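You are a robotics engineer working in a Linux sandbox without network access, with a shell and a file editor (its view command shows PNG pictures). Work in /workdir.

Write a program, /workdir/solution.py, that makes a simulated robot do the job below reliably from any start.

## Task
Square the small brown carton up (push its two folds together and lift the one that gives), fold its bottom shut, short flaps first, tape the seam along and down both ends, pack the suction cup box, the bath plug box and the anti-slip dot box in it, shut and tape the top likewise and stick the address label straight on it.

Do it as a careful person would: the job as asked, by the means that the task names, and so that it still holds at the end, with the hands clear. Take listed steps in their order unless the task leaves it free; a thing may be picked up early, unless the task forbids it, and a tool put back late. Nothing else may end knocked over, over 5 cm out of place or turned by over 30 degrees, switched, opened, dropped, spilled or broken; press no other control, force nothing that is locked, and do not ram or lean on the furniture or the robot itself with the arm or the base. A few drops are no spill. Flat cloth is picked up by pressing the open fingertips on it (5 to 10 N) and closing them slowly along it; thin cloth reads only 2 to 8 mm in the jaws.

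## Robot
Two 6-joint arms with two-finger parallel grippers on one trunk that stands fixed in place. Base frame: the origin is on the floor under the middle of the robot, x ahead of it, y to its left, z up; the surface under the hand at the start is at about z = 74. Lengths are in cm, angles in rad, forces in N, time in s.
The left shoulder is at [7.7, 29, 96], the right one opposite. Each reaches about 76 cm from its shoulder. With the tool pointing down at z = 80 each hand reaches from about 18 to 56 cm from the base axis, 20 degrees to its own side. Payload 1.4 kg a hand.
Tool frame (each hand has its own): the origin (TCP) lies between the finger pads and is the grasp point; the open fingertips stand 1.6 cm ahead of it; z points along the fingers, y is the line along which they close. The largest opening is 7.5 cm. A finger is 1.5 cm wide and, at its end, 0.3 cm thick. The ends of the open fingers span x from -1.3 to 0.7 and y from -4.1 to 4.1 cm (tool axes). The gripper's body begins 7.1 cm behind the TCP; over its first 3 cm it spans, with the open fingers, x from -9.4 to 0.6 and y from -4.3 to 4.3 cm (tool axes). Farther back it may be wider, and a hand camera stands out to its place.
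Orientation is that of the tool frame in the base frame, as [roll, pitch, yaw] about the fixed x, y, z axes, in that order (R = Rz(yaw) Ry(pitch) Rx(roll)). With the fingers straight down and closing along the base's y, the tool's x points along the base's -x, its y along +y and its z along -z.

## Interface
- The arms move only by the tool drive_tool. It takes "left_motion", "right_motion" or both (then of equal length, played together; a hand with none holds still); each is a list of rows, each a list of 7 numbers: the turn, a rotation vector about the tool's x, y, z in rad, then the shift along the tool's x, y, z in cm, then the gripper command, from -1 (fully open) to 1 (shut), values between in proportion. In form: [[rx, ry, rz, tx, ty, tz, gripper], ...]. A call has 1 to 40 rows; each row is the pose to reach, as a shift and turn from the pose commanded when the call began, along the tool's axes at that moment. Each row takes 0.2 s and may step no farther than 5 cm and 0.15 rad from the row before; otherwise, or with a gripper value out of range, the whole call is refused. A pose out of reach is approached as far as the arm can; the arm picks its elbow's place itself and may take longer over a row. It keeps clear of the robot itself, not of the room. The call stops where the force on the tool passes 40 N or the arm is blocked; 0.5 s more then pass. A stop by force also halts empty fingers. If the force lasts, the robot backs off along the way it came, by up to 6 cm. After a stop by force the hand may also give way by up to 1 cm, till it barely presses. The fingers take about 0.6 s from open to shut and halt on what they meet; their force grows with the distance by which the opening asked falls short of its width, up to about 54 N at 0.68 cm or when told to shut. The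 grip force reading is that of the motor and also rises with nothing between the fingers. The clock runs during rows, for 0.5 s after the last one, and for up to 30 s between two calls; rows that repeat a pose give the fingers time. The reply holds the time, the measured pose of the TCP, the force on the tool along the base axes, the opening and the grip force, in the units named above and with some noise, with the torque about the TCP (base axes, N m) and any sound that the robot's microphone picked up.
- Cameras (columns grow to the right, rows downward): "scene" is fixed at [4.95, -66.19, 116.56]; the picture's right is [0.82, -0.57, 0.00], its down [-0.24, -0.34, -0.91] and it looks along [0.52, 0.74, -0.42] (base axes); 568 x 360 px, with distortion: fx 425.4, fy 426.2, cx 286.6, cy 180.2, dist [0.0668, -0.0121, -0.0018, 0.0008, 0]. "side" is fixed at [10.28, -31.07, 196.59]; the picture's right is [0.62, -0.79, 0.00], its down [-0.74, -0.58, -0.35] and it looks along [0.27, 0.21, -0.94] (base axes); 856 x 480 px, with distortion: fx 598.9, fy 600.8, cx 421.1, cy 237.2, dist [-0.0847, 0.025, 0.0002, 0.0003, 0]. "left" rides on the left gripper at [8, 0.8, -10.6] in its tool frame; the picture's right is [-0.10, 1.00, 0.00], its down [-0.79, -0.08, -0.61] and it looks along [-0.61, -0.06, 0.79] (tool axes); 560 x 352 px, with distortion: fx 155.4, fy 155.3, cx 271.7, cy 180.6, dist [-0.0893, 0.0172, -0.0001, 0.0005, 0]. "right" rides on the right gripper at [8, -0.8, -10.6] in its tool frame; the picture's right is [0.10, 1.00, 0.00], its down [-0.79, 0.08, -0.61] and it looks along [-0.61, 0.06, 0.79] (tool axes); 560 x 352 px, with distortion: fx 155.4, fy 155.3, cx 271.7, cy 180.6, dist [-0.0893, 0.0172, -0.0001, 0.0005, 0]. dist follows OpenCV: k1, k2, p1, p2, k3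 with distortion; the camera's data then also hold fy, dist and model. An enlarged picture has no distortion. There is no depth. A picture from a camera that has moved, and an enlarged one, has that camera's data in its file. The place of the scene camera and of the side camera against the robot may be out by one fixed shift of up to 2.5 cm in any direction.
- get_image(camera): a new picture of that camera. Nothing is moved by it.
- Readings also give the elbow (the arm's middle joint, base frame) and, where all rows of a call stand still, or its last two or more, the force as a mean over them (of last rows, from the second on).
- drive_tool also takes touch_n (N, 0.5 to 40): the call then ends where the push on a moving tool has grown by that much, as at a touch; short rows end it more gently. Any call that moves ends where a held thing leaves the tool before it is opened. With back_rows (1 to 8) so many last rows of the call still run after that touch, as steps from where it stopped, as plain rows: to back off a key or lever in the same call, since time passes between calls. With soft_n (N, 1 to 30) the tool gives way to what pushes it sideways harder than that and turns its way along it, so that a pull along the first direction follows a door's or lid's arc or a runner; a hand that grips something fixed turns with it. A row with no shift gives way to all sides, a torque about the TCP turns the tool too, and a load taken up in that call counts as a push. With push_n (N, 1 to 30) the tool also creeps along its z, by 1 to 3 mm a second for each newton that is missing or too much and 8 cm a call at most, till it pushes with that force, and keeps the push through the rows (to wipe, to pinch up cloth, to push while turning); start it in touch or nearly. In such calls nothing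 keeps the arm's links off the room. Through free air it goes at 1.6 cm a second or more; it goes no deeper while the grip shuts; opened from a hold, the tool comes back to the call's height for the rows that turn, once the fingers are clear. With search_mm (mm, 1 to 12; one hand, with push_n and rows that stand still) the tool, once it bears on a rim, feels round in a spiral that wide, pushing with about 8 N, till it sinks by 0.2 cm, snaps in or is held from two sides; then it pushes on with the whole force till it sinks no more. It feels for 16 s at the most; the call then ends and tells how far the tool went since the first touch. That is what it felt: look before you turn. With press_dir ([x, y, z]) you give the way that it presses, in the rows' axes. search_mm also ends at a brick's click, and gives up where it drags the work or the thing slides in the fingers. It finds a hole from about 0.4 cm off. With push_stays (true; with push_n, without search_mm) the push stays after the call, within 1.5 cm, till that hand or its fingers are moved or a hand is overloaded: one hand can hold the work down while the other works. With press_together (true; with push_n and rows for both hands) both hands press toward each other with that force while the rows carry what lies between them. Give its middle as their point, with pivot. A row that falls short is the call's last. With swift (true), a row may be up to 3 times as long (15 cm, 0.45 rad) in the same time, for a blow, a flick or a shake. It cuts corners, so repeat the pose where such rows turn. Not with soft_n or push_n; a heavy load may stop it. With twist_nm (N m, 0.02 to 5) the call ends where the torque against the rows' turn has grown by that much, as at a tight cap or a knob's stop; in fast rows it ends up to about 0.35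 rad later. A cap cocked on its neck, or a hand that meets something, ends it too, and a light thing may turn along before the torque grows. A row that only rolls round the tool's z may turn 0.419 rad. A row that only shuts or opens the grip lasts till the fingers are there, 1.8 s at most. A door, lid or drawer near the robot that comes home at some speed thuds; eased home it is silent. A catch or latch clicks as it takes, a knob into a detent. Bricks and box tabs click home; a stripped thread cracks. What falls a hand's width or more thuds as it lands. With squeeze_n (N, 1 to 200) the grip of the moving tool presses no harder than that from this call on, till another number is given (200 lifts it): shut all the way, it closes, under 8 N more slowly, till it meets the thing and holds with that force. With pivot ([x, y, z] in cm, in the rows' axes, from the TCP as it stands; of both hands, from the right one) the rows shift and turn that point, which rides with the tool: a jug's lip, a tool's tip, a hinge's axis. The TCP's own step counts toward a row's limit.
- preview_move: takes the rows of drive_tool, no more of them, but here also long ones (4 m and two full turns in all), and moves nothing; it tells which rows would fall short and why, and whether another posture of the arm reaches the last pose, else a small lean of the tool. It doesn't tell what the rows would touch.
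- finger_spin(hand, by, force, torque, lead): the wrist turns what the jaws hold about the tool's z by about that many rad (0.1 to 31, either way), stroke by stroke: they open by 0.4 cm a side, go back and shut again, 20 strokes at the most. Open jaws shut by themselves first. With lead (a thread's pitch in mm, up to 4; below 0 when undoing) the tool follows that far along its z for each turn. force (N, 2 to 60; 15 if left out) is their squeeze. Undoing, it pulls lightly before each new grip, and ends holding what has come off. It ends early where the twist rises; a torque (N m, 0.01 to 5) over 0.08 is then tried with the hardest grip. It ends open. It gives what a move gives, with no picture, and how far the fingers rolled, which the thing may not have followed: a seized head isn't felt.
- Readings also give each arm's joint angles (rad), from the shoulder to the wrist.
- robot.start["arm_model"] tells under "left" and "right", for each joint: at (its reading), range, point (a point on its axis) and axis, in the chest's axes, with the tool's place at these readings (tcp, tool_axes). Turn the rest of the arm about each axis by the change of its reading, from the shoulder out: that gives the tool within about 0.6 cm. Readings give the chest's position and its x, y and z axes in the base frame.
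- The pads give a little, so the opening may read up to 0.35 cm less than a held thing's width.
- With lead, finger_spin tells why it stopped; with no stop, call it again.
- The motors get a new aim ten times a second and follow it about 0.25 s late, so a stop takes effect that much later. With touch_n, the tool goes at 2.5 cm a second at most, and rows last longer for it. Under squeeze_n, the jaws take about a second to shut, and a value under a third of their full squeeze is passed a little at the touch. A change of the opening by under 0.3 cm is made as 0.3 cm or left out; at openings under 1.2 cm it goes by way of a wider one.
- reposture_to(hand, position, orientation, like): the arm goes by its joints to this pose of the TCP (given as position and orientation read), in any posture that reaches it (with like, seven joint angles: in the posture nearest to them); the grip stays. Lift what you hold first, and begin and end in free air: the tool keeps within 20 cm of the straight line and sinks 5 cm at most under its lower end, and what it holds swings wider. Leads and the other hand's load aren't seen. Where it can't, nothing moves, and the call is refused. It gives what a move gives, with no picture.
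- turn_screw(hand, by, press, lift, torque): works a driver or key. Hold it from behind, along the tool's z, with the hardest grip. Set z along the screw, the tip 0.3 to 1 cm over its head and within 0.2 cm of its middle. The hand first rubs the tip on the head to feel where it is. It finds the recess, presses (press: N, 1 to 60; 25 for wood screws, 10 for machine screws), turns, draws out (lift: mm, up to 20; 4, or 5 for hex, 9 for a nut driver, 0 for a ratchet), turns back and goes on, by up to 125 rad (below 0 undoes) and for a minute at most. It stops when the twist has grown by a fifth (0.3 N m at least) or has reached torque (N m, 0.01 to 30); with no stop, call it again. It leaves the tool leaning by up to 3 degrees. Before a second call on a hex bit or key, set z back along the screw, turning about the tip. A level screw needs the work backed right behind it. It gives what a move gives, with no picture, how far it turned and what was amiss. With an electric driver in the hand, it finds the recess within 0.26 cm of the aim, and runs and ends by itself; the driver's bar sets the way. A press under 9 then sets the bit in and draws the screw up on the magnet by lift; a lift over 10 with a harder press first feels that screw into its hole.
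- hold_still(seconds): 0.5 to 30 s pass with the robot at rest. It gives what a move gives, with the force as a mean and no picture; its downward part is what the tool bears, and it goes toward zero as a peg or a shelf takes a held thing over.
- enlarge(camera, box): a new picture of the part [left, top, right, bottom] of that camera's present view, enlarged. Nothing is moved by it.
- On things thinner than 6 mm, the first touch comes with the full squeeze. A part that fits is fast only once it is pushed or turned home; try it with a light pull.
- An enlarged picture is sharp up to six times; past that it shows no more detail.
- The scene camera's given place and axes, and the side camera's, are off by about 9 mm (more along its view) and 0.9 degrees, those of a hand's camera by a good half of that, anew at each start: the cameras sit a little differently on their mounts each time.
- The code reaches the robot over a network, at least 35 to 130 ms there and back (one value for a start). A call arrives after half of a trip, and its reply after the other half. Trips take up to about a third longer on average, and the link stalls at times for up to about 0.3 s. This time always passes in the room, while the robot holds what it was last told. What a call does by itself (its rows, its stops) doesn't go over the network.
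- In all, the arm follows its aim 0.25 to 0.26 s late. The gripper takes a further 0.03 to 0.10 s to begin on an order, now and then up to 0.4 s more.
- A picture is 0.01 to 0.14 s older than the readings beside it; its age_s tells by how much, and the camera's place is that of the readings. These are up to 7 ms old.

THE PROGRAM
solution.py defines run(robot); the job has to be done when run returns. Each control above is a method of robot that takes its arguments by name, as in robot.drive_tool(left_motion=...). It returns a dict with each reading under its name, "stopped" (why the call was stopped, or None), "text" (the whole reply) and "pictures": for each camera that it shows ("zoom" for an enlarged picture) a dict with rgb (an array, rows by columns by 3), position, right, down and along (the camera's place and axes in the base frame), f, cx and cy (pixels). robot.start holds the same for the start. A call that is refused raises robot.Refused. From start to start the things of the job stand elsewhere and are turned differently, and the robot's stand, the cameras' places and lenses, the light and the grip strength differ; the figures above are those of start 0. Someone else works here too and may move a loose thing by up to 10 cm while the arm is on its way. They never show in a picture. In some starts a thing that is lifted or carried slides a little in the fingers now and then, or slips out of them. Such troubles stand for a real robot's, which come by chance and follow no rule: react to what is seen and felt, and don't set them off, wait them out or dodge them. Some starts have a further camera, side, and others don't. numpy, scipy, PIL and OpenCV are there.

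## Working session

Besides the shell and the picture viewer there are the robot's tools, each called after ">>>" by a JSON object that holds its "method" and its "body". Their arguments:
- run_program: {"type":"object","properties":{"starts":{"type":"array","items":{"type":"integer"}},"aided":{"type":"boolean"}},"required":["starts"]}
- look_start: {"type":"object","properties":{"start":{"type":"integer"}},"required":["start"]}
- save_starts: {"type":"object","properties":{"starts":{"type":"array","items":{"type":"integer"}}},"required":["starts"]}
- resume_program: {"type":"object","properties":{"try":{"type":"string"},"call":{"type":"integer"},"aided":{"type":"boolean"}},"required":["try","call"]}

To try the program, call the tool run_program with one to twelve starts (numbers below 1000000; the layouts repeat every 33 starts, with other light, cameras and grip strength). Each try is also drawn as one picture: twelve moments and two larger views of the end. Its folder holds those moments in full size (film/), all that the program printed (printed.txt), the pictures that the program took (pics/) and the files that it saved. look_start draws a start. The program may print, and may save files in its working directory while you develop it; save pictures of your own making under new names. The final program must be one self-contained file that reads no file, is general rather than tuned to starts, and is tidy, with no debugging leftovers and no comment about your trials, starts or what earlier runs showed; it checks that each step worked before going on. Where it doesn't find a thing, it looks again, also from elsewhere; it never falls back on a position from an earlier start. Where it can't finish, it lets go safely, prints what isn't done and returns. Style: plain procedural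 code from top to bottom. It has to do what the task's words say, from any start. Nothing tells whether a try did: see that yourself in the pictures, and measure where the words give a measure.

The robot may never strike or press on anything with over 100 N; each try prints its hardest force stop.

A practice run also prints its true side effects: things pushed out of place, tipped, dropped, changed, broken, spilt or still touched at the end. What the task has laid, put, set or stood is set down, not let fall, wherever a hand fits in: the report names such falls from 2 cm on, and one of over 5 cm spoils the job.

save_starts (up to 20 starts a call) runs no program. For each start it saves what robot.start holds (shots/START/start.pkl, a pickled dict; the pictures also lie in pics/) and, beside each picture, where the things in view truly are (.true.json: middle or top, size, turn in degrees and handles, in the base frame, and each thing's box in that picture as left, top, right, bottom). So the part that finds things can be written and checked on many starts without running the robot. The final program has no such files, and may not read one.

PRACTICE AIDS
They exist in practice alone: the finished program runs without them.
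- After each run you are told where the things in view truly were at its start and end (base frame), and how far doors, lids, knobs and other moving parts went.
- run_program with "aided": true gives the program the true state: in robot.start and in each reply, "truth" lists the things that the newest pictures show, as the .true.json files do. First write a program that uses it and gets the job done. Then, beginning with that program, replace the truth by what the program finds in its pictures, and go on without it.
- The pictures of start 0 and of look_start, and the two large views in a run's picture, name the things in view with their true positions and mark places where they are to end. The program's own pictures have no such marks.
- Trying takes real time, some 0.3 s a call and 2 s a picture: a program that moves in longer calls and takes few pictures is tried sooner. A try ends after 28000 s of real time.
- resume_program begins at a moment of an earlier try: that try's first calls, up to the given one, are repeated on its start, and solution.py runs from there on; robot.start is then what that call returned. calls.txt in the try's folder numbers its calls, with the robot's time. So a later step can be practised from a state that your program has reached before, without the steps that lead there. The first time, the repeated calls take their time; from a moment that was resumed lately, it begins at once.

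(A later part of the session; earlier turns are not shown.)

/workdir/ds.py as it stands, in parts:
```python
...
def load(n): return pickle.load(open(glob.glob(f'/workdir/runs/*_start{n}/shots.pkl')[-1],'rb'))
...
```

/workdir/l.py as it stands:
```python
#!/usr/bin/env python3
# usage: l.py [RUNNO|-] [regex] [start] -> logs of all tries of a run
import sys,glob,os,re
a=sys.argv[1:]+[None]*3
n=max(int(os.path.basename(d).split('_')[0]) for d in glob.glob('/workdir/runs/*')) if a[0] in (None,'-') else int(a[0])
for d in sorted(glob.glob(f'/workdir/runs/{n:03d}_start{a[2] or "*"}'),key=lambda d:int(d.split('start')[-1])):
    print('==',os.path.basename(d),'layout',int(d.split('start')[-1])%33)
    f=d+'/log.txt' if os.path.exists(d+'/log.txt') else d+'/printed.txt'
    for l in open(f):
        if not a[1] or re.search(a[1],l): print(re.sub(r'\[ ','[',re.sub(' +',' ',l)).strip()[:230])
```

>>> {"method": "resume_program", "body": {"try": "075_start266", "call": 440, "aided": true}}

```text
start 266: the program ran to its end; ended at 1790 s after 457 calls; force stops 0; side effects: none; picture: runs/078_start266/film.png
truly, at the start (base frame, cm): small brown carton middle [47.0, 17.4, 74.2], turned -54.0 degrees; suction cup box middle [23.5, 34.5, 75.8], turned 117.0 degrees; small brown carton inside top [43.4, 14.8, 81.8], turned -54.0 degrees; bath plug box middle [35.6, 35.3, 75.5], turned 142.0 degrees; anti-slip dot box middle [23.1, 54.2, 75.3], turned 54.0 degrees; address label middle [44.2, 45.6, 81.5], turned -30.0 degrees; small brown carton front bottom flap middle [39.8, 12.2, 74.2], turned to 0.0 degrees (shut 90.0, open 0.0); small brown carton left bottom flap middle [38.0, 15.3, 74.8], turned to 0.0 degrees (shut 90.0, open 0.0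); label feeder middle [45.9, 48.5, 77.7], turned -30.0 degrees; small brown carton back bottom flap middle [48.6, 0.1, 75.1], turned to 0.0 degrees (shut 90.0, open 0.0); small brown carton right bottom flap middle [50.9, -2.5, 74.4], turned to -0.0 degrees (shut 90.0, open 0.0); small brown carton left wall middle [44.9, 20.3, 74.8], turned to 2.0 degrees (shut 90.0, open 0.0); small brown carton back wall middle [55.8, 5.3, 75.1], turned to 178.0 degrees (shut 90.0, open 0.0); small brown carton right wall middle [57.8, 2.4, 74.4], turned to 2.0 degrees (shut 90.0, open 0.0); small brown carton left top flap middle [51.8, 25.3, 74.8], turned to 0.0 degrees (shut 90.0, open 0.0); spare tape roll middle [36.7, 72.0, 76.4], turned -141.0 degrees
truly, at the end (base frame, cm): small brown carton middle [50.3, 18.5, 79.2], turned -24.0 degrees; address label middle [46.3, 8.9, 84.5], turned -114.0 degrees; small brown carton left top flap middle [40.7, 14.4, 83.9], turned to 89.9 degrees (shut 90.0, open 0.0); small brown carton left wall middle [37.1, 15.9, 79.2], turned to 88.6 degrees (shut 90.0, open 0.0); small brown carton front top flap middle [48.8, 15.0, 84.3], turned to 90.2 degrees (shut 90.0, open 0.0); label feeder middle [45.9, 48.5, 77.7], turned -30.0 degrees; small brown carton back top flap middle [46.0, 7.8, 84.3], turned to 90.3 degrees (shut 90.0, open 0.0); small brown carton back wall middle [44.5, 4.3, 79.2], turned to 91.4 degrees (shut 90.0, open 0.0); small brown carton right top flap middle [54.1, 8.4, 83.9], turned to 89.9 degrees (shut 90.0, open 0.0); small brown carton back bottom flap middle [46.0, 7.8, 74.2], turned to 90.0 degrees (shut 90.0, open 0.0); small brown carton right wall middle [57.6, 6.9, 79.2], turned to 88.6 degrees (shut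 90.0, open 0.0); door lever middle [-12.7, 47.0, 102.1], turned to -0.0 degrees (shut 0.0, open 40.0)
truly, parts that move: small brown carton front bottom flap turns from 90 (shut) to 0 (open) degrees: 0 at the start, -1.4 to 90.5 on the way, 90.2 at the end; small brown carton left bottom flap turns from 90 (shut) to 0 (open) degrees: 0 at the start, 0 to 165.1 on the way, 89.9 at the end; small brown carton back bottom flap turns from 90 (shut) to 0 (open) degrees: 0 at the start, -8.4 to 90.5 on the way, 90 at the end; small brown carton right bottom flap turns from 90 (shut) to 0 (open) degrees: -0 at the start, -0 to 164.4 on the way, 89.9 at the end; small brown carton left wall turns from 90 (shut) to 0 (open) degrees: 2 at the start, 2 to 135 on the way, 88.6 at the end; small brown carton back wall turns from 90 (shut) to 0 (open) degrees: 178 at the start, 45 to 178 on the way, 91.4 at the end; small brown carton right wall turns from 90 (shut) to 0 (open) degrees: 2 at the start, 2 to 135 on the way, 88.6 at the end; small brown carton left top flap turns from 90 (shut) to 0 (open) degrees: 0 at the start, 0 to 149.2 on the way, 89.9 at the end
Could not pack the suction cup box: the suction cup box stood on its side.
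Could not pack the suction cup box: the suction cup box stood on its side.
Could not pack the suction cup box: the suction cup box stood on its side.
Could not pack the suction cup box: the suction cup box stood on its side.
Could not pack the suction cup box: the suction cup box stood on its side.
Could not tape the top: the roller does not get over the edge.
```

```bash
cd /workdir && ./l.py - '^!|suct|gripped|flap [0-9]|pressed' | cut -c1-170 | head -90
```

```text
== 078_start266 layout 2
! ==== 7 pack the suction cup box t1003 ck s7 call 440
#444 see suction [29.5 48. ] [153.] err [0.3 0.8] [-9] s73 n37 d0.33
#444 see suction [29.5 48. ] [153.] err [0.3 0.8] [-9] s76 n37 d0.33
#446 see suction [29.6 47.4] [150.] err [0.4 0.2] [-12] s48 n65 d0.23
#453 see suction [29. 48.] [150.] err [-0.2 0.8] [-12] s47 n43 d0.22
#457 t1024 gripped L p[29.4 47.9 77.4] e[-0.1 -0.1 0. ] a0.7 F[0 0 -1] g3.5
!! FAILED pack the suction cup box the suction cup box stood on its side
#470 see suction [30.8 50.2] [158.] err [0.1 0.8] [5] s72 n36 d0.35
#470 see suction [31. 50.3] [152.] err [0.3 0.9] [-1] s78 n36 d0.32
#472 see suction [31. 50.3] [151.] err [0.3 0.9] [-2] s63 n51 d0.24
#479 see suction [30.8 50.7] [151.] err [0.1 1.3] [-2] s52 n42 d0.27
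#483 t1069 gripped L p[31.3 50.7 77.5] e[0.1 0.1 -0. ] a0.4 F[1 0 0] g3.5
!! FAILED pack the suction cup box the suction cup box stood on its side
#494 see suction [30.9 50.7] [152.] err [0.3 0.9] [-1] s89 n36 d0.32
#494 see suction [30.9 50.7] [152.] err [0.3 0.9] [-1] s89 n36 d0.32
#496 see suction [30.5 50.2] [153.] err [-0.1 0.4] [0] s66 n62 d0.20
#503 see suction [30.4 51.3] [153.] err [-0.2 1.5] [0] s62 n40 d0.22
#507 t1117 gripped L p[30.8 51.2 77.4] e[-0.1 0.1 -0.1] a0.6 F[-1 0 0] g3.5
!! FAILED pack the suction cup box the suction cup box stood on its side
#518 see suction [30.9 50.9] [153.] err [0.4 0.9] [-1] s85 n34 d0.33
#518 see suction [30.9 50.9] [153.] err [0.4 0.9] [-1] s85 n34 d0.33
#520 see suction [30.4 50.4] [154.] err [-0.1 0.4] [0] s58 n62 d0.20
#527 see suction [30.3 51.4] [154.] err [-0.2 1.4] [0] s57 n42 d0.23
#530 t1165 gripped L p[30.4 51. 77. ] e[-0.2 -0.3 -0.4] a0.7 F[0 0 3] g3.5
!! FAILED pack the suction cup box the suction cup box stood on its side
#541 see suction [30.4 51. ] [155.] err [0.3 1. ] [-1] s97 n34 d0.32
#541 see suction [30.4 50.6] [150.] err [0.3 0.6] [-6] s94 n34 d0.34
#543 see suction [30.4 50.7] [145.] err [0.3 0.7] [-11] s67 n52 d0.24
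#550 see suction [30. 50.8] [144.] err [-0.1 0.8] [-12] s51 n51 d0.21
#555 t1212 gripped L p[30. 50.4 77.1] e[-0.4 -0.1 -0.3] a0.8 F[1 0 0] g3.5
!! FAILED pack the suction cup box the suction cup box stood on its side
#568 see suction [33.4 55. ] [142.] s100 n28 d0.38
#568 see suction [33.4 55. ] [142.] s100 n28 d0.38
#570 see suction [33.4 55.1] [143.] s100 n46 d0.21
#582 t1260 gripped L p[33.4 54.9 76.9] e[-0.4 -0.1 -0.4] a0.5 F[0 2 0] g5.1
boxes suct [-1.9 0. -2.3] -16 bath [3.5 -6.9 -3. ] 0
boxes suct [-4.8 -0.6 -2.7] -1 bath [3.5 -6.9 -3. ] 1
#604 see suction [37.3 18. ] [104.] err [-0. 0.2] [-1] s100 n24 d0.19
boxes suct [-4.8 -0.6 -2.7] 0 bath [3.5 -6.9 -3. ] 1
! ==== 8 pack the anti-slip dot box t1292 ck s8 call 606
! shift anti-slip dot box left ease 4.1 bonus 0.0 [23. 55. 54.] [23. 56. 30.]
#620 t1313 gripped L p[23. 54.2 76.3] e[-0.1 -0.4 -0.1] a0.5 F[-1 0 0] g4.4
#636 t1327 gripped L p[19. 53.6 76.4] e[-0. 0. 0.] a0.4 F[0 -2 0] g4.4
boxes suct [-4.8 -0.6 -2.7] 0 bath [3.5 -6.9 -3. ] 1 anti [2.9 4.3 -2.6] -2
boxes suct [-4.8 -0.6 -2.7] 0 bath [3.5 -6.9 -3. ] 1 anti [3.8 4. -3.2] 0
! ==== 9 fold the short top flaps t1355 ck s9 call 657
! short 1.08 (-3.5, -1, 0, 0, 0) (-3.5, -1, 12, 20, 10)
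flap 15: -11 -2 14 13 lag [0.2 0.5] F [5.3 5.3] [0.1 -0. ]
flap 30: -11 -2 26 28 lag [0.3 0.4] F [5.6 5.5] [0.2 -0. ]
flap 45: -11 -2 44 45 lag [0.2 0.4] F [5.3 5.4] [0.2 -0. ]
flap 60: -11 -2 61 61 lag [0.4 0.1] F [4.7 5.4] [0.2 -0. ]
flap 75: -11 -2 76 80 lag [0.2 0.2] F [4.2 4.4] [0.2 -0. ]
flap 90: -11 -2 89 92 lag [0.3 0.5] F [4. 3.9] [0.2 -0. ]
flap 110: -99 -2 111 121 lag [0.1 0.1] F [3.3 2. ] [0.2 -0. ]
flap 130: -99 -2 133 133 lag [0.5 0.2] F [2.4 2. ] [0.2 -0. ]
! ==== 10 fold the long top flaps t1389 ck s10 call 676
! places 7 [48. 12. 64.] 1.1 [46. 12. 70.] 0.7
! pinch 3.1 left [0, 0, -15, 1] 0 [48. 12. 64.]
! long 0.34 (1, 30, -30) (-1, 30, 0)
flap 10: 3 8 88 85 lag [0.7 0.6] F [7.4 8. ] [-0.1 -0.5]
flap 22: 19 21 88 86 lag [0.5 0.4] F [7.2 8.3] [-0. -0.4]
flap 35: 28 35 88 87 lag [0.6 0.2] F [7.9 8.4] [-0. -0.4]
flap 48: 46 50 88 88 lag [0.3 0.2] F [7.9 7.9] [-0. -0.4]
flap 60: 60 59 88 88 lag [0.1 0.4] F [7.9 8. ] [-0. -0.4]
flap 72: 73 76 89 89 lag [0. 0.1] F [7.8 6.9] [-0. -0.4]
flap 84: 88 88 90 90 lag [0.1 0.3] F [7.5 5.7] [-0. -0.4]
flap 94: 90 90 90 90 lag [0.4 0.3] F [8.2 5.7] [-0. -0.4]
flap 96: 90 90 90 90 lag [0.6 0.2] F [9.3 6. ] [-0. -0.4]
pressed wall 91 | 90 90 90 90 | [47.4 11.4 79.2] yaw 64 tip 0
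! ==== 11 tape the top t1460 ck s11 call 721
#731 t1483 gripped R p[58.9 -17.4 75.8] e[-0.2 -0. -0.5] a0.5 F[1 0 0] g2.2
! straddle (8, 30, 1) 1.20
!! FAILED tape the top the roller does not get over the edge
#779 t1584 gripped R p[58.9 -17.5 76.3] e[-0.2 -0. -0.1] a0.1 F[-2 0 1] g2.2
! straddle (8, 30, 1) 1.16
! ==== 12 put the tape gun back t1661 ck s12 call 824
! shift gun right ease 4.2 bonus -2.1 [59. -9. 77.] [81. -6. 387.] slide
#833 t1680 gripped R p[58.8 -22.6 77.5] e[0. 0.1 0.2] a0.1 F[-4 0 1] g2.2
! ==== 13 take the label t1687 ck s13 call 841
! label (1, 25, 0) 1.20
! ==== 14 stick the label on t1708 ck s14 call 858
! ==== 15 take the hands clear t1770 ck s15 call 893
! LEFT []
```

```bash
cd /workdir && grep -n "drive_tool" runs/078_start266/log.txt | head -12 | cut -c1-230; grep -n "roll \|FAILED tape\|see in hand" runs/078_start266/log.txt | sed -n 1,36p | cut -c1-150
```

```text
8:   #458 drive_tool left hand out of reach, approached as far as the arm can: row 12 (row 12: the arm would meet the robot's body; short by 0.2 cm and 0.052 rad)
9:   #460 drive_tool left hand out of reach, approached as far as the arm can: row 1 (row 1: the arm would meet the robot's body; short by 0.8 cm and 0.035 rad)
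42:   #556 drive_tool left hand out of reach, approached as far as the arm can: row 14 (row 14: the arm would meet the robot's body; short by 0.2 cm and 0.052 rad)
43:   #558 drive_tool left hand out of reach, approached as far as the arm can: row 1 (row 1: the arm would meet the robot's body; short by 1.0 cm and 0.035 rad)
45:   #562 drive_tool left hand out of reach, approached as far as the arm can: row 2 (row 2: the arm would meet the robot's body; short by 0.4 cm and 0.0 rad)
110:   #747 drive_tool heard: rip, snap, rip
113:   #749 drive_tool heard: rip
117:   #752 drive_tool heard: rip, rip
121:   #755 drive_tool right hand out of reach, approached as far as the arm can: row 1 (row 1: the arm is stretched; short by 1.7 cm and 0.0 rad)
123:   #756 drive_tool right hand out of reach, approached as far as the arm can: row 1 (row 1: the arm is stretched; short by 0.9 cm and 0.035 rad)
126:   #758 drive_tool heard: snap
134:   #795 drive_tool heard: rip
52:#588 see in hand [0. 0.] [ 0.   0.2  0.  -0.1] s88 n24 d1.67
65:#642 see in hand [-0.   0.7] [-0.  -0.   0.  -0.1] s53 n15 d3.64
108:#745 see in hand [ 0.  -0.8] [ 0.7  0.5  0.  -0.3] s78 n101 d2.00 ck ready90 call 745
109:#746 roll [-13.5  -5.    0.    0.    0. ] -> [-13.4   0.3  -5.8] 1 gun [ 0.3 -0.3 -0.3]
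111:#747 roll [-12.5  -4.2   0.    7.    0. ] -> [-11.5   0.5  -4.8] 2 gun [-0.4  0.1 -0.2]
112:#748 roll [-12.5  -2.8   0.    6.5   0. ] -> [-11.7   0.6  -3.6] 2 gun [-0.3  0.  -0.3]
114:#749 roll [-12.5  -0.2   0.    3.    0. ] -> [-12.    0.1  -0.4] 1 gun [-0.  -0.2 -0.2]
115:#750 roll [-12.5   0.4   0.    2.8   0. ] -> [-12.    0.4  -0.2] 1 gun [ 0.  -0.2 -0.3]
116:#751 roll [-12.5   0.4   0.    2.8   0.7] -> [-11.3  -0.2   1.1] 2 gun [-0.  -0.2 -0.3]
118:#752 roll [-3.   1.2  0.   2.  -7. ] -> [-11.3   2.8  -3. ] -8 gun [-0.6  0.1 -0.3]
119:#753 roll [-16.   0.   0.   0.   0.] -> [-16.    0.3   0.4] -0 gun [ 0.4 -0.4 -0.1]
120:#754 roll [-16.   6.   0.   0.   0.] -> [-14.1   2.    1.2] 5 gun [ 0.6 -0.2 -0.6]
122:#755 roll [-16.  10.   0.   0.   0.] -> [-14.3   1.8   1.7] 5 gun [ 0.6 -0.2 -0.3]
124:#756 roll [-16.  14.   0.   0.   0.] -> [-14.    1.9   1.6] 5 gun [ 0.6 -0.1 -0.3]
125:!! FAILED tape the top the roller does not get over the edge
132:#793 see in hand [ 0.1 -1.8] [0.7 0.4 0.  0.1] s73 n115 d1.04 ck ready90 call 793
133:#794 roll [-13.5  -5.    0.    0.    0. ] -> [-13.    0.3  -5.6] 1 gun [ 0.2 -0.1 -0.2]
135:#795 roll [-12.5  -4.4   0.    7.    0. ] -> [-11.8   0.3  -5.1] 1 gun [-0.4  0.2 -0.2]
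137:#796 roll [-12.5  -2.8   0.    6.5   0. ] -> [-11.9   0.2  -3.5] 1 gun [-0.3  0.1 -0.2]
139:#797 roll [-12.5  -0.3   0.    3.    0. ] -> [-12.3   0.3  -0.7] 1 gun [ 0.  -0.1 -0.2]
140:#798 roll [-12.5   0.3   0.    2.8   0. ] -> [-12.3   0.3  -0.4] 1 gun [ 0.  -0.1 -0.2]
141:#799 roll [-12.5   0.3   0.    2.8   0.7] -> [-11.6  -0.2   0.8] 1 gun [ 0.1  0.  -0.1]
142:#800 roll [-12.5   0.3   0.    2.8   1.4] -> [-9.9 -0.8  1.7] 3 gun [ 0.  -0.1 -0.2]
144:#801 roll [-3.   1.2  0.   2.  -7. ] -> [-0.9 -0.2  1.2] 3 gun [ 0.1 -0.2  0.1]
146:#806 roll [  8.    1.2 -48.    0.   -7. ] -> [7.5 0.2 1.1] -48 gun [ 0.  -0.4 -0.3]
148:#807 roll [ 11.5   1.2 -48.    0.   -4. ] -> [12.   0.2  0.8] -47 gun [ 0.4 -0.3 -0.5]
149:#808 roll [ 12.    1.2 -48.    0.   -4. ] -> [12.7  1.3 -1.2] -46 gun [ 0.2 -0.3 -0.6]
151:#810 roll [ 12.5  -3.5 -48.   -6.   -1. ] -> [12.   0.7 -3.6] -48 gun [ 0.8 -0.5 -0.6]
153:#811 roll [ 12.5  -5.  -48.   -6.    0. ] -> [12.   0.4 -4.7] -49 gun [ 0.8 -0.5 -0.6]
154:#813 roll [ 13.  -5. -48.   0.   0.] -> [13.1 -0.4 -4.6] -48 gun [ 0.2 -0.3 -0.7]
155:#814 roll [ 19.5  -5.  -18.    0.    0. ] -> [19.6  0.5 -5.4] -18 gun [ 0.2 -0.1 -0.6]
157:#815 roll [ 19.5   6.  -10.    0.    0. ] -> [19.3  0.2  5.6] -10 gun [ 0.6 -0.1 -0.5]
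```

```bash
cd /workdir && python - <<'E'
import pickle
R=pickle.load(open('/workdir/runs/078_start266/rec.pkl','rb'))
for n,name,kw,r,aim in R:
    if n in (457,458,459,460,483,484,485,486,555,556,557,558): 
        t=[(t['centre'],t['yaw'],t['size']) for t in r.get('truth',[]) if 'suction' in t['name']]
        print(n,r['left_position'],r['left_orientation'],r['left_finger_gap'],r['left_ft_force'],r['left_joint angles'],t)
E
```

```text
457 [29.23, 46.91, 77.16] [3.103, -0.038, -0.539] 3.53 [-0.1, 0.4, -0.6] [-0.805, 0.387, 0.0, 2.306, 0.478, 1.525, 1.796] [([29.2, 47.3, 76.6], 152.0, [10.0, 5.2, 3.6])]
458 [28.03, 45.01, 76.87] [-2.534, -0.016, -0.567] 3.53 [0.4, -0.2, 2.2] [-0.628, 0.244, 0.0, 2.99, -0.672, 1.77, 1.892] [([28.1, 45.5, 77.2], 152.0, [10.0, 5.2, 3.6])]
459 [28.01, 45.0, 76.85] [-2.532, -0.01, -0.567] 4.62 [-0.6, 0.8, 1.0] [-0.623, 0.244, 0.0, 2.991, -0.672, 1.778, 1.894] [([27.9, 45.2, 77.1], 152.0, [10.0, 5.2, 3.6])]
460 [28.0, 45.0, 76.85] [-2.532, -0.01, -0.567] 4.62 [-1.0, -0.1, 0.1] [-0.623, 0.244, 0.0, 2.991, -0.672, 1.778, 1.894] [([27.9, 45.2, 77.1], 152.0, [10.0, 5.2, 3.6])]
483 [31.12, 49.68, 77.22] [3.107, -0.04, -0.524] 3.53 [0.6, 0.0, 0.2] [-0.824, 0.471, 0.0, 2.162, 0.534, 1.524, 1.794] [([31.1, 50.1, 76.6], 151.0, [10.0, 5.2, 3.6])]
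484 [29.11, 46.83, 76.47] [-2.318, 0.01, -0.56] 3.53 [-0.7, 1.2, 2.7] [-0.593, 0.632, 0.0, 3.035, -1.302, 1.88, 1.857] [([29.3, 47.6, 77.1], 152.0, [10.0, 5.2, 3.6])]
485 [29.13, 46.81, 76.46] [-2.314, 0.014, -0.56] 4.65 [0.3, 1.2, 1.6] [-0.588, 0.639, 0.0, 3.035, -1.311, 1.887, 1.857] [([29.1, 47.3, 77.0], 152.0, [10.0, 5.2, 3.6])]
486 [32.04, 46.33, 82.88] [-2.178, -0.065, -0.557] 4.65 [0.2, -0.2, 0.3] [-0.469, 0.223, 0.0, 3.051, -1.037, 1.976, 1.951] [([30.6, 49.8, 76.6], 153.0, [10.0, 5.2, 3.6])]
555 [29.79, 49.4, 76.84] [3.096, -0.046, -0.653] 3.53 [1.3, 0.0, -0.3] [-0.853, 0.48, 0.0, 2.171, 0.534, 1.524, 1.632] [([29.8, 49.8, 76.6], 144.0, [10.0, 5.2, 3.6])]
556 [28.12, 47.13, 76.52] [-2.438, -0.014, -0.688] 3.53 [-0.6, 1.1, 1.8] [-0.784, 0.431, 0.0, 2.998, -0.99, 1.625, 1.656] [([28.0, 47.6, 77.1], 144.0, [10.0, 5.2, 3.6])]
557 [28.19, 47.23, 76.57] [-2.431, -0.016, -0.688] 4.62 [0.7, 0.4, 1.8] [-0.785, 0.438, 0.0, 2.998, -1.004, 1.623, 1.656] [([27.9, 47.3, 77.1], 144.0, [10.0, 5.2, 3.6])]
558 [28.19, 47.23, 76.57] [-2.431, -0.016, -0.688] 4.62 [1.0, 0.1, 1.6] [-0.785, 0.438, 0.0, 2.998, -1.004, 1.623, 1.656] [([27.9, 47.3, 77.1], 144.0, [10.0, 5.2, 3.6])]
```

```bash
cd /workdir && for f in runs/074_start232 runs/075_start265 runs/075_start266; do echo $f; grep -B22 "does not get over" $f/log.txt | grep "roll \[" | grep -v "roll \[-16" | tail -5 | cut -c1-140; done; grep -h -B3 "roll \[ *-3\. " runs/07[3-5]_start*/log.txt | grep "roll \[" | sed 's/.*roll \[ *\([-0-9.]*\) .* \([-0-9.]*\) *\] -> \[ *\([-0-9.]*\) *\([-0-9.]*\) *\([-0-9.]*\) *\].*/\1 \2 \3 \5/' | awk '{if($1=="-3."){printf "%s->(%s,%s)  ",last,$3,$4} else last="p"$2"("$3","$4")"}' | fold -w 200
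```

```text
runs/074_start232
#662 roll [-12.5  -2.8   0.    6.5   0. ] -> [-11.4   0.6  -3.9] 2 gun [-0.4  0.1 -0.1]
#663 roll [-12.5   0.1   0.    3.    0. ] -> [-11.7   0.3  -0.5] 2 gun [-0.1  0.1 -0.1]
#664 roll [-12.5   0.7   0.    2.8   0. ] -> [-11.7   0.3  -0.1] 2 gun [-0.1  0.  -0.2]
#665 roll [-12.5   0.7   0.    2.8   0.7] -> [-11.2  -0.1   0.7] 2 gun [-0.1  0.  -0.1]
#666 roll [-3.   1.2  0.   2.  -7. ] -> [-11.    2.6  -2.5] -8 gun [-0.7  0.1 -0. ]
runs/075_start265
#469 roll [-12.5  -2.8   0.    6.5   0. ] -> [-11.7   0.6  -3.8] 2 gun [-0.3  0.4 -0.1] box [ 0.4 -0.1]
#470 roll [-12.5   0.    0.    3.    0. ] -> [-12.1   0.2  -0.3] 1 gun [ 0.1  0.3 -0.1] box [ 0.4 -0.1]
#471 roll [-12.5   0.6   0.    2.8   0. ] -> [-12.1   0.5  -0.2] 1 gun [ 0.1  0.3 -0.1] box [ 0.4 -0.1]
#472 roll [-12.5   0.6   0.    2.8   0.7] -> [-11.3  -0.3   1.1] 2 gun [ 0.1  0.3 -0.2] box [ 0.4 -0.1]
#473 roll [-3.   1.2  0.   2.  -7. ] -> [-11.    0.3   0.7] -9 gun [-0.3  0.4  0.1] box [ 0.4 -0.1]
runs/075_start266
#249 roll [-12.5  -2.8   0.    6.5   0. ] -> [-11.7   0.5  -3. ] 2 gun [-0.3  0.  -0.1] box [0.6 0. ]
#250 roll [-12.5  -0.8   0.    3.    0. ] -> [-12.    0.4  -0.7] 1 gun [ 0.  -0.1 -0.1] box [0.6 0. ]
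#251 roll [-12.5  -0.2   0.    2.8   0. ] -> [-12.    0.5  -0. ] 1 gun [-0.  -0.1 -0. ] box [0.6 0. ]
#252 roll [-12.5  -0.2   0.    2.8   0.7] -> [-11.4  -0.5   1.1] 1 gun [ 0.1 -0.1 -0.1] box [0.4 0. ]
#253 roll [-3.   1.2  0.   2.  -7. ] -> [-10.3   2.3  -3. ] -6 gun [-0.4  0.1 -0.1] box [1.8 0. ]
p-10.5(1.,)->(0.8,)  p-10.9(0.9,)->(0.8,)  p-10.5(0.9,)->(0.8,)  p-10.6(0.9,)->(0.8,)  p-11.8(1.2,)->(1.1,)  p-11.4(1.,)->(1.,)  p-10.3(1.3,)->(1.1,)  p-11.2(0.9,)->(1.1,)  p-10.4(1.,)->(0.8,)  p-12.(
0.8,)->(1.2,)  p-11.5(1.,)->(1.2,)  p-11.8(0.9,)->(1.3,)  p-10.7(1.2,)->(1.,)  p-11.4(0.9,)->(1.,)  p-10.7(1.2,)->(1.,)  p-11.7(1.,)->(1.,)  p-10.6(1.2,)->(1.,)  p-11.6(1.1,)->(1.2,)  p-11.3(1.4,)->(1
.3,)  p-10.8(1.2,)->(1.1,)  p-11.4(1.2,)->(1.1,)  p-11.5(1.,)->(1.2,)  p-11.2(1.2,)->(1.1,)  p-11.3(1.1,)->(1.2,)  p0.7(-10.3,1.3)->(1.1,)  p0.7(-11.2,0.7)->(-2.5,)  p0.7(-10.6,1.2)->(1.1,)  p0.7(-11.
1,0.7)->(1.2,)  p0.7(-11.,0.8)->(1.2,)  p1.4(-9.6,1.5)->(1.1,)  p2.1(-9.9,1.6)->(1.3,)  p1.4(-11.6,0.8)->(1.3,)  p2.1(-10.9,1.5)->(1.2,)  p0.7(-11.7,1.1)->(1.1,)  p2.1(-11.8,0.8)->(1.1,)  p1.4(-9.7,1.
5)->(1.2,)  p0.7(-11.1,1.)->(0.9,)  p1.4(-11.,1.1)->(0.9,)  p0.7(-10.6,1.2)->(1.,)  p0.7(-11.3,1.1)->(0.7,)  p0.7(-10.8,1.5)->(1.3,)  p0.7(-11.4,1.1)->(-3.,)  p0.7(-10.3,1.3)->(1.1,)  p0.7(-11.5,1.)->
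(0.9,)  p2.1(-11.,1.1)->(0.8,)  p1.4(-10.1,1.2)->(1.,)  p2.1(-10.9,1.2)->(1.,)  p1.4(-10.4,1.3)->(1.,)  p1.4(-10.6,1.3)->(1.2,)  p2.1(-11.5,1.1)->(1.2,)  p0.7(-11.6,0.9)->(1.2,)  p1.4(-10.9,1.)->(0.9,
)  p0.7(-11.5,1.)->(1.,)  p1.4(-11.3,1.)->(0.9,)  p1.4(-9.6,1.1)->(0.8,)  p1.4(-11.4,0.9)->(0.9,)  p1.4(-10.4,1.3)->(1.2,)  p1.4(-11.5,1.1)->(1.2,)  
```

```bash
cd /workdir && wc -l src/*.py && cat src/37_hold.py
```

```text
   352 src/00_base.py
   122 src/10_carton.py
   208 src/20_clear.py
   322 src/30_sight.py
   230 src/35_survey.py
   222 src/37_hold.py
   181 src/38_square.py
   156 src/40_fold.py
   197 src/50_turn.py
   240 src/60_tape.py
   122 src/65_pack.py
   133 src/70_label.py
   135 src/80_job.py
     4 src/99_main.py
  2624 total
# ---------------------------------------------------------------- picking up and setting down
# A grip is the tool's pose in the frame of a thing's foot.


def handling(name):
    """A thing's width between the fingers, the squeeze for it, its weight and its outline as balls in the frame of its foot."""
    if name == "gun":
        return HANDLE_WIDE, 200, GUN_WEIGHT, GUN_BALLS
    long, wide, high = GOODS[name][1]
    return wide, 12, 0.4, np.array([(x * (long - high) / 2, y * (wide - high) / 2, high / 2, 0.6 * high) for x in (-1, -0.5, 0, 0.5, 1) for y in (-1, 1)])


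def outline(name, F):
    B = handling(name)[3]
    return np.column_stack([at(F, B[:, :3]), B[:, 3]])


def opening(name):
    return min(7.5, handling(name)[0] + 4)


def around(name):
    """The room round a thing that is to be gripped; the fingers may come close to the table."""
    return room(name, "table", more=[block(frame(None, (0, 0, TABLE - 11)), (300, 300, 20))])


def grip_room(hand, name, place, grip, far):
    """The room to spare for taking a thing from a place or setting it down there."""
    T, spare = on_table(place) @ grip, 2.0
    for by in (0, -5 * T[:3, 2], 5 * UP, -3 * T[:3, 2], -1.5 * T[:3, 2]):
        spare = min(spare, margin(hand, shifted(T, by), far, None, opening(name))) if spare > 0 else spare
    return spare


def carrying(hand, F, force=(0, 0, 0), point=(0, 0, 0)):
    """The pose to command so that a held thing's foot stands at F and a point of it pushes with a force."""
    T, lift = F @ grip_of(hand), UP * handling(S["held"][hand]["name"])[2]
    return bearing(hand, T, force + lift, at(inv(T) @ F, point), cross(F[:3, :3] @ (CENTRE_OF_WEIGHT - point), lift) / 100)


def tip_over(robot, hand, name):
    """Tilt a gripped box that stands on its narrow side till it sinks onto a broad one."""
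    (_, wide, high), far, T = GOODS[name][1], around(name), S["aim"][hand]
    F = on_table((*T[:2, 3], numbers_of(name)[2]))

    def tilted(way, angle, back=0.0):
        edge = F @ frame(None, (0, way * high / 2, 0))
        return edge @ frame(turn((-way, 0, 0), angle)) @ inv(edge) @ T @ frame(None, (0, 0, -back))

    way = max((1, -1), key=lambda way: min(margin(hand, tilted(way, 50, back), far, None, high + 1) for back in (0, 5)))
    move(robot, hand, *[tilted(way, angle) for angle in range(10, 51, 10)], cm=1, rad=0.07)
    set_grip(robot, hand, gap_command(high + 1), squeeze_n=200)
    move(robot, hand, tilted(way, 50, 5), cm=0.7)
    numbers_of(name)[:2] += F[:2, 1] * way * (wide + high) / 2


def grasp(robot, hand, name, grip):
    """Close the fingers on a thing."""
    width, squeeze, _, _ = handling(name)
    for tries_left in (2, 1, 0):
        T = on_table(numbers_of(name)) @ grip
        make_way(robot, hand, T)
        travel(robot, hand, shifted(T, -T[:3, 2] * 5), gap_command(opening(name)))
        if stayed(robot, name):
            break
        log("! moved", name, numbers_of(name))  #DEV
        if not tries_left or grip_room(hand, name, numbers_of(name), grip, around(name)) < -0.5:
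            raise Failed("the %s was moved" % name)
    F = on_table(numbers_of(name))
    S["homes"].setdefault(name, numbers_of(name).copy())
    move(robot, hand, F @ grip @ frame(None, (0, 0, -4)))
    settle(robot, hand, F @ grip)
    set_grip(robot, hand, SHUT, 6, squeeze_n=squeeze)
    state(robot, "gripped", [hand])  #DEV
    if name in GOODS and abs(S["gap"][hand] - GOODS[name][1][2]) < 0.7:
        tip_over(robot, hand, name)
        raise Failed("the %s stood on its side" % name)
    if abs(S["gap"][hand] - width) > 0.8:
        set_grip(robot, hand, gap_command(opening(name)), squeeze_n=200)
        raise Failed("the fingers missed the %s" % name)
    grip = frame(grip[:3, :3], at(inv(F), S["pose"][hand][:3, 3]) * vec(1, 0, 1) + grip[:3, 3] * vec(0, 1, 0))
    S["held"][hand] = dict(S["things"].pop(name), name=name, grip=grip)
    S["load"][hand] = outline(name, inv(grip))


def take(robot, hand, name, grip):
    grasp(robot, hand, name, grip)
    move(robot, hand, *[carrying(hand, on_table(S["held"][hand]["numbers"], height)) for height in (0, 4)])


def lost(hand):
    return S["gap"][hand] < handling(S["held"][hand]["name"])[0] - 1


def grip_of(hand):
    if lost(hand):
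        raise Failed("the %s slipped from the fingers" % S["held"][hand]["name"])
    return S["held"][hand]["grip"]


def see_grip(robot, hand):
    """See how a held thing sits in the fingers."""
    held, load = S["held"][hand], S["load"].pop(hand)
    views = [snapshot(robot, camera) for camera in S["cameras"] if camera != other(hand)]
    views = [dict(view, hidden=arms_in(view)) for view in views]
    S["load"][hand] = load
    T, parts = S["pose"][hand], [(inv(grip_of(hand)) @ inv(on_table(np.zeros(3))) @ P, half, kind) for P, half, kind in held["shape"](np.zeros(3))]
    guesses = [(1 - abs(rise) / 40, np.r_[0, 0, 0, T[2, :3] * rise]) for rise in ((0, -1.5, 1.5, -3) if held["name"] == "gun" else (0,))]
    best_fit(views, "in hand", lambda numbers: [(T @ nudge(numbers) @ P, half, kind) for P, half, kind in parts], guesses, (0.7, 4, 0.7, 0.7, 0.05, 0.7))
    keep_look(robot, "in hand", views, hand)  #DEV
    seen = S["things"].pop("in hand")
    if seen["share"] > 0.4:
        held["grip"] = held["grip"] @ inv(nudge(seen["numbers"]))


def release(robot, hand, gap):
    """Open the fingers; what they held counts as lying on the table under them."""
    held = S["held"].pop(hand)
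    F = S["pose"][hand] @ inv(held["grip"])
    add_thing(held["name"], held["shape"], (*F[:2, 3], yaw_of(F[:3, 0])))
    del S["load"][hand]
    set_grip(robot, hand, gap_command(gap), squeeze_n=200)


def let_go(robot, hand):
    release(robot, hand, opening(S["held"][hand]["name"]))
    move(robot, hand, S["aim"][hand] @ frame(None, (0, 0, -5)))


def set_down(robot, hand, place):
    make_way(robot, hand, on_table(place) @ grip_of(hand))
    travel(robot, hand, carrying(hand, on_table(place, 4)))
    move(robot, hand, carrying(hand, on_table(place, 0.5)), on_table(place) @ grip_of(hand), cm=1.2)
    let_go(robot, hand)


def track(start, end):
    """Places on the straight way between two."""
    return [start + vec(*(end - start)[:2], wrap(end[2] - start[2])) * t for t in np.linspace(0, 1, 9)]


def slides(grip):
    """A thing that is gripped far from its middle stays on the table."""
    return abs(grip[0, 3]) > 10


def slide(robot, hand, place):
    poses = [on_table(step) @ grip_of(hand) for step in track(S["held"][hand]["numbers"], place)]
    make_way(robot, hand, *poses)
    move(robot, hand, *poses, cm=1.5)
    settle(robot, hand, poses[-1], 0.4)
    let_go(robot, hand)


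def shifting_room(hand, name, place, grip, far):
    """The room to spare for bringing a thing to a place."""
    spare = grip_room(hand, name, place, grip, far)
    if spare > 0 and slides(grip):
        places, beside_it = track(numbers_of(name), place), room(name, "table")
        clear = [distances(outline(name, on_table(step)), beside_it).min() for step in places]
        spare = min(min(clear) + 1 - min(clear[0], clear[-1], 1.5), *[grip_room(hand, name, step, grip, far) for step in places])
    return spare


def shift(robot, name, grips, places):
    """Move a thing to the best of some places, which come with a liking each; grips come with a hand and a liking each."""
    def ease(spare):
        return 4 * min(spare, 0.8) + spare / 2 if spare > 0 else -np.inf

    far, best = around(name), (-np.inf,)
    places = sorted(places, key=lambda pair: -pair[1])
    feet = np.array([on_table(place) for place, _ in places]).reshape(-1, 4, 4)
    for hand, grip, bonus in sorted(grips, key=lambda option: -option[2]):
        start = ease(grip_room(hand, name, numbers_of(name), grip, far))
        for place, liking in compress(places, within_reach(hand, feet @ grip)):
            if start + liking + bonus <= best[0]:
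                break
            worth = min(start, ease(shifting_room(hand, name, place, grip, far))) + liking + bonus
            if worth > best[0]:
                best = worth, hand, grip, place
                S["dev"] = "ease %.1f bonus %.1f" % (worth - liking - bonus, bonus)  #DEV
    if len(best) == 1:
        raise Failed("the %s is out of reach" % name)
    _, hand, grip, place = best
    log("! shift", name, hand, S["dev"], numbers_of(name).round(), place.round(), "slide" * int(slides(grip)))  #DEV
    (grasp if slides(grip) else take)(robot, hand, name, grip)
    (slide if slides(grip) else set_down)(robot, hand, place)
    look(robot, name)


def box_grip(name, sign, along, lean, tilt):
    """Tool pose across a box."""
    height = GOODS[name][1][2] - 0.2 - abs(lean) / 90
    return frame(turn((1, 0, 0), tilt), (sign * along, 0, height)) @ tool((0, 0, 0), (sign * sin(lean), 0, -cos(lean)), (sign, 0, 0))


def pass_box(robot, name, liking):
    """Move a box to the free place that a function likes best; where that gives nothing, the box must not lie."""
    far, places = room(name, "table"), []
    for x, y in product(range(14, 66, 3), range(-58, 60, 3)):
        for place in [vec(x, y, yaw) for yaw in range(0, 180, 30) if over_table((x, y, 0)) > 4.5]:
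            worth = distances(outline(name, on_table(place)), far).min() > 2 and liking(place)
            places += [(place + (0, 0, half_turn), worth) for half_turn in (0, 180) if worth]
    grips = [(hand, box_grip(name, sign, along, lean, tilt), -abs(along) / 5 - abs(lean) / 60 - abs(tilt) / 12)
             for hand, sign, along, lean, tilt in product(HANDS, (1, -1), (0, 2, -2), (0, 15, -15, 30, -30, -45, -60), (0, 15, -15, 25, -25))]
    shift(robot, name, grips, places)


def clear_away(robot, blocks):
    """Move the boxes out of some blocks."""
    zone = packed(blocks)

    def clearance(name, place):
        return distances(outline(name, on_table(place)), zone).min()

    def liking(name, place):
        return clearance(name, place) > 2.5 and 5 + min(clearance(name, place), 8) / 8 - np.hypot(*(place - numbers_of(name))[:2]) / 25

    for name in sorted((name for name in GOODS if name in S["things"]), key=lambda name: -clearance(name, numbers_of(name))):
        if clearance(name, numbers_of(name)) < 1:
            look(robot, name)
            pass_box(robot, name, lambda place: liking(name, place))
```

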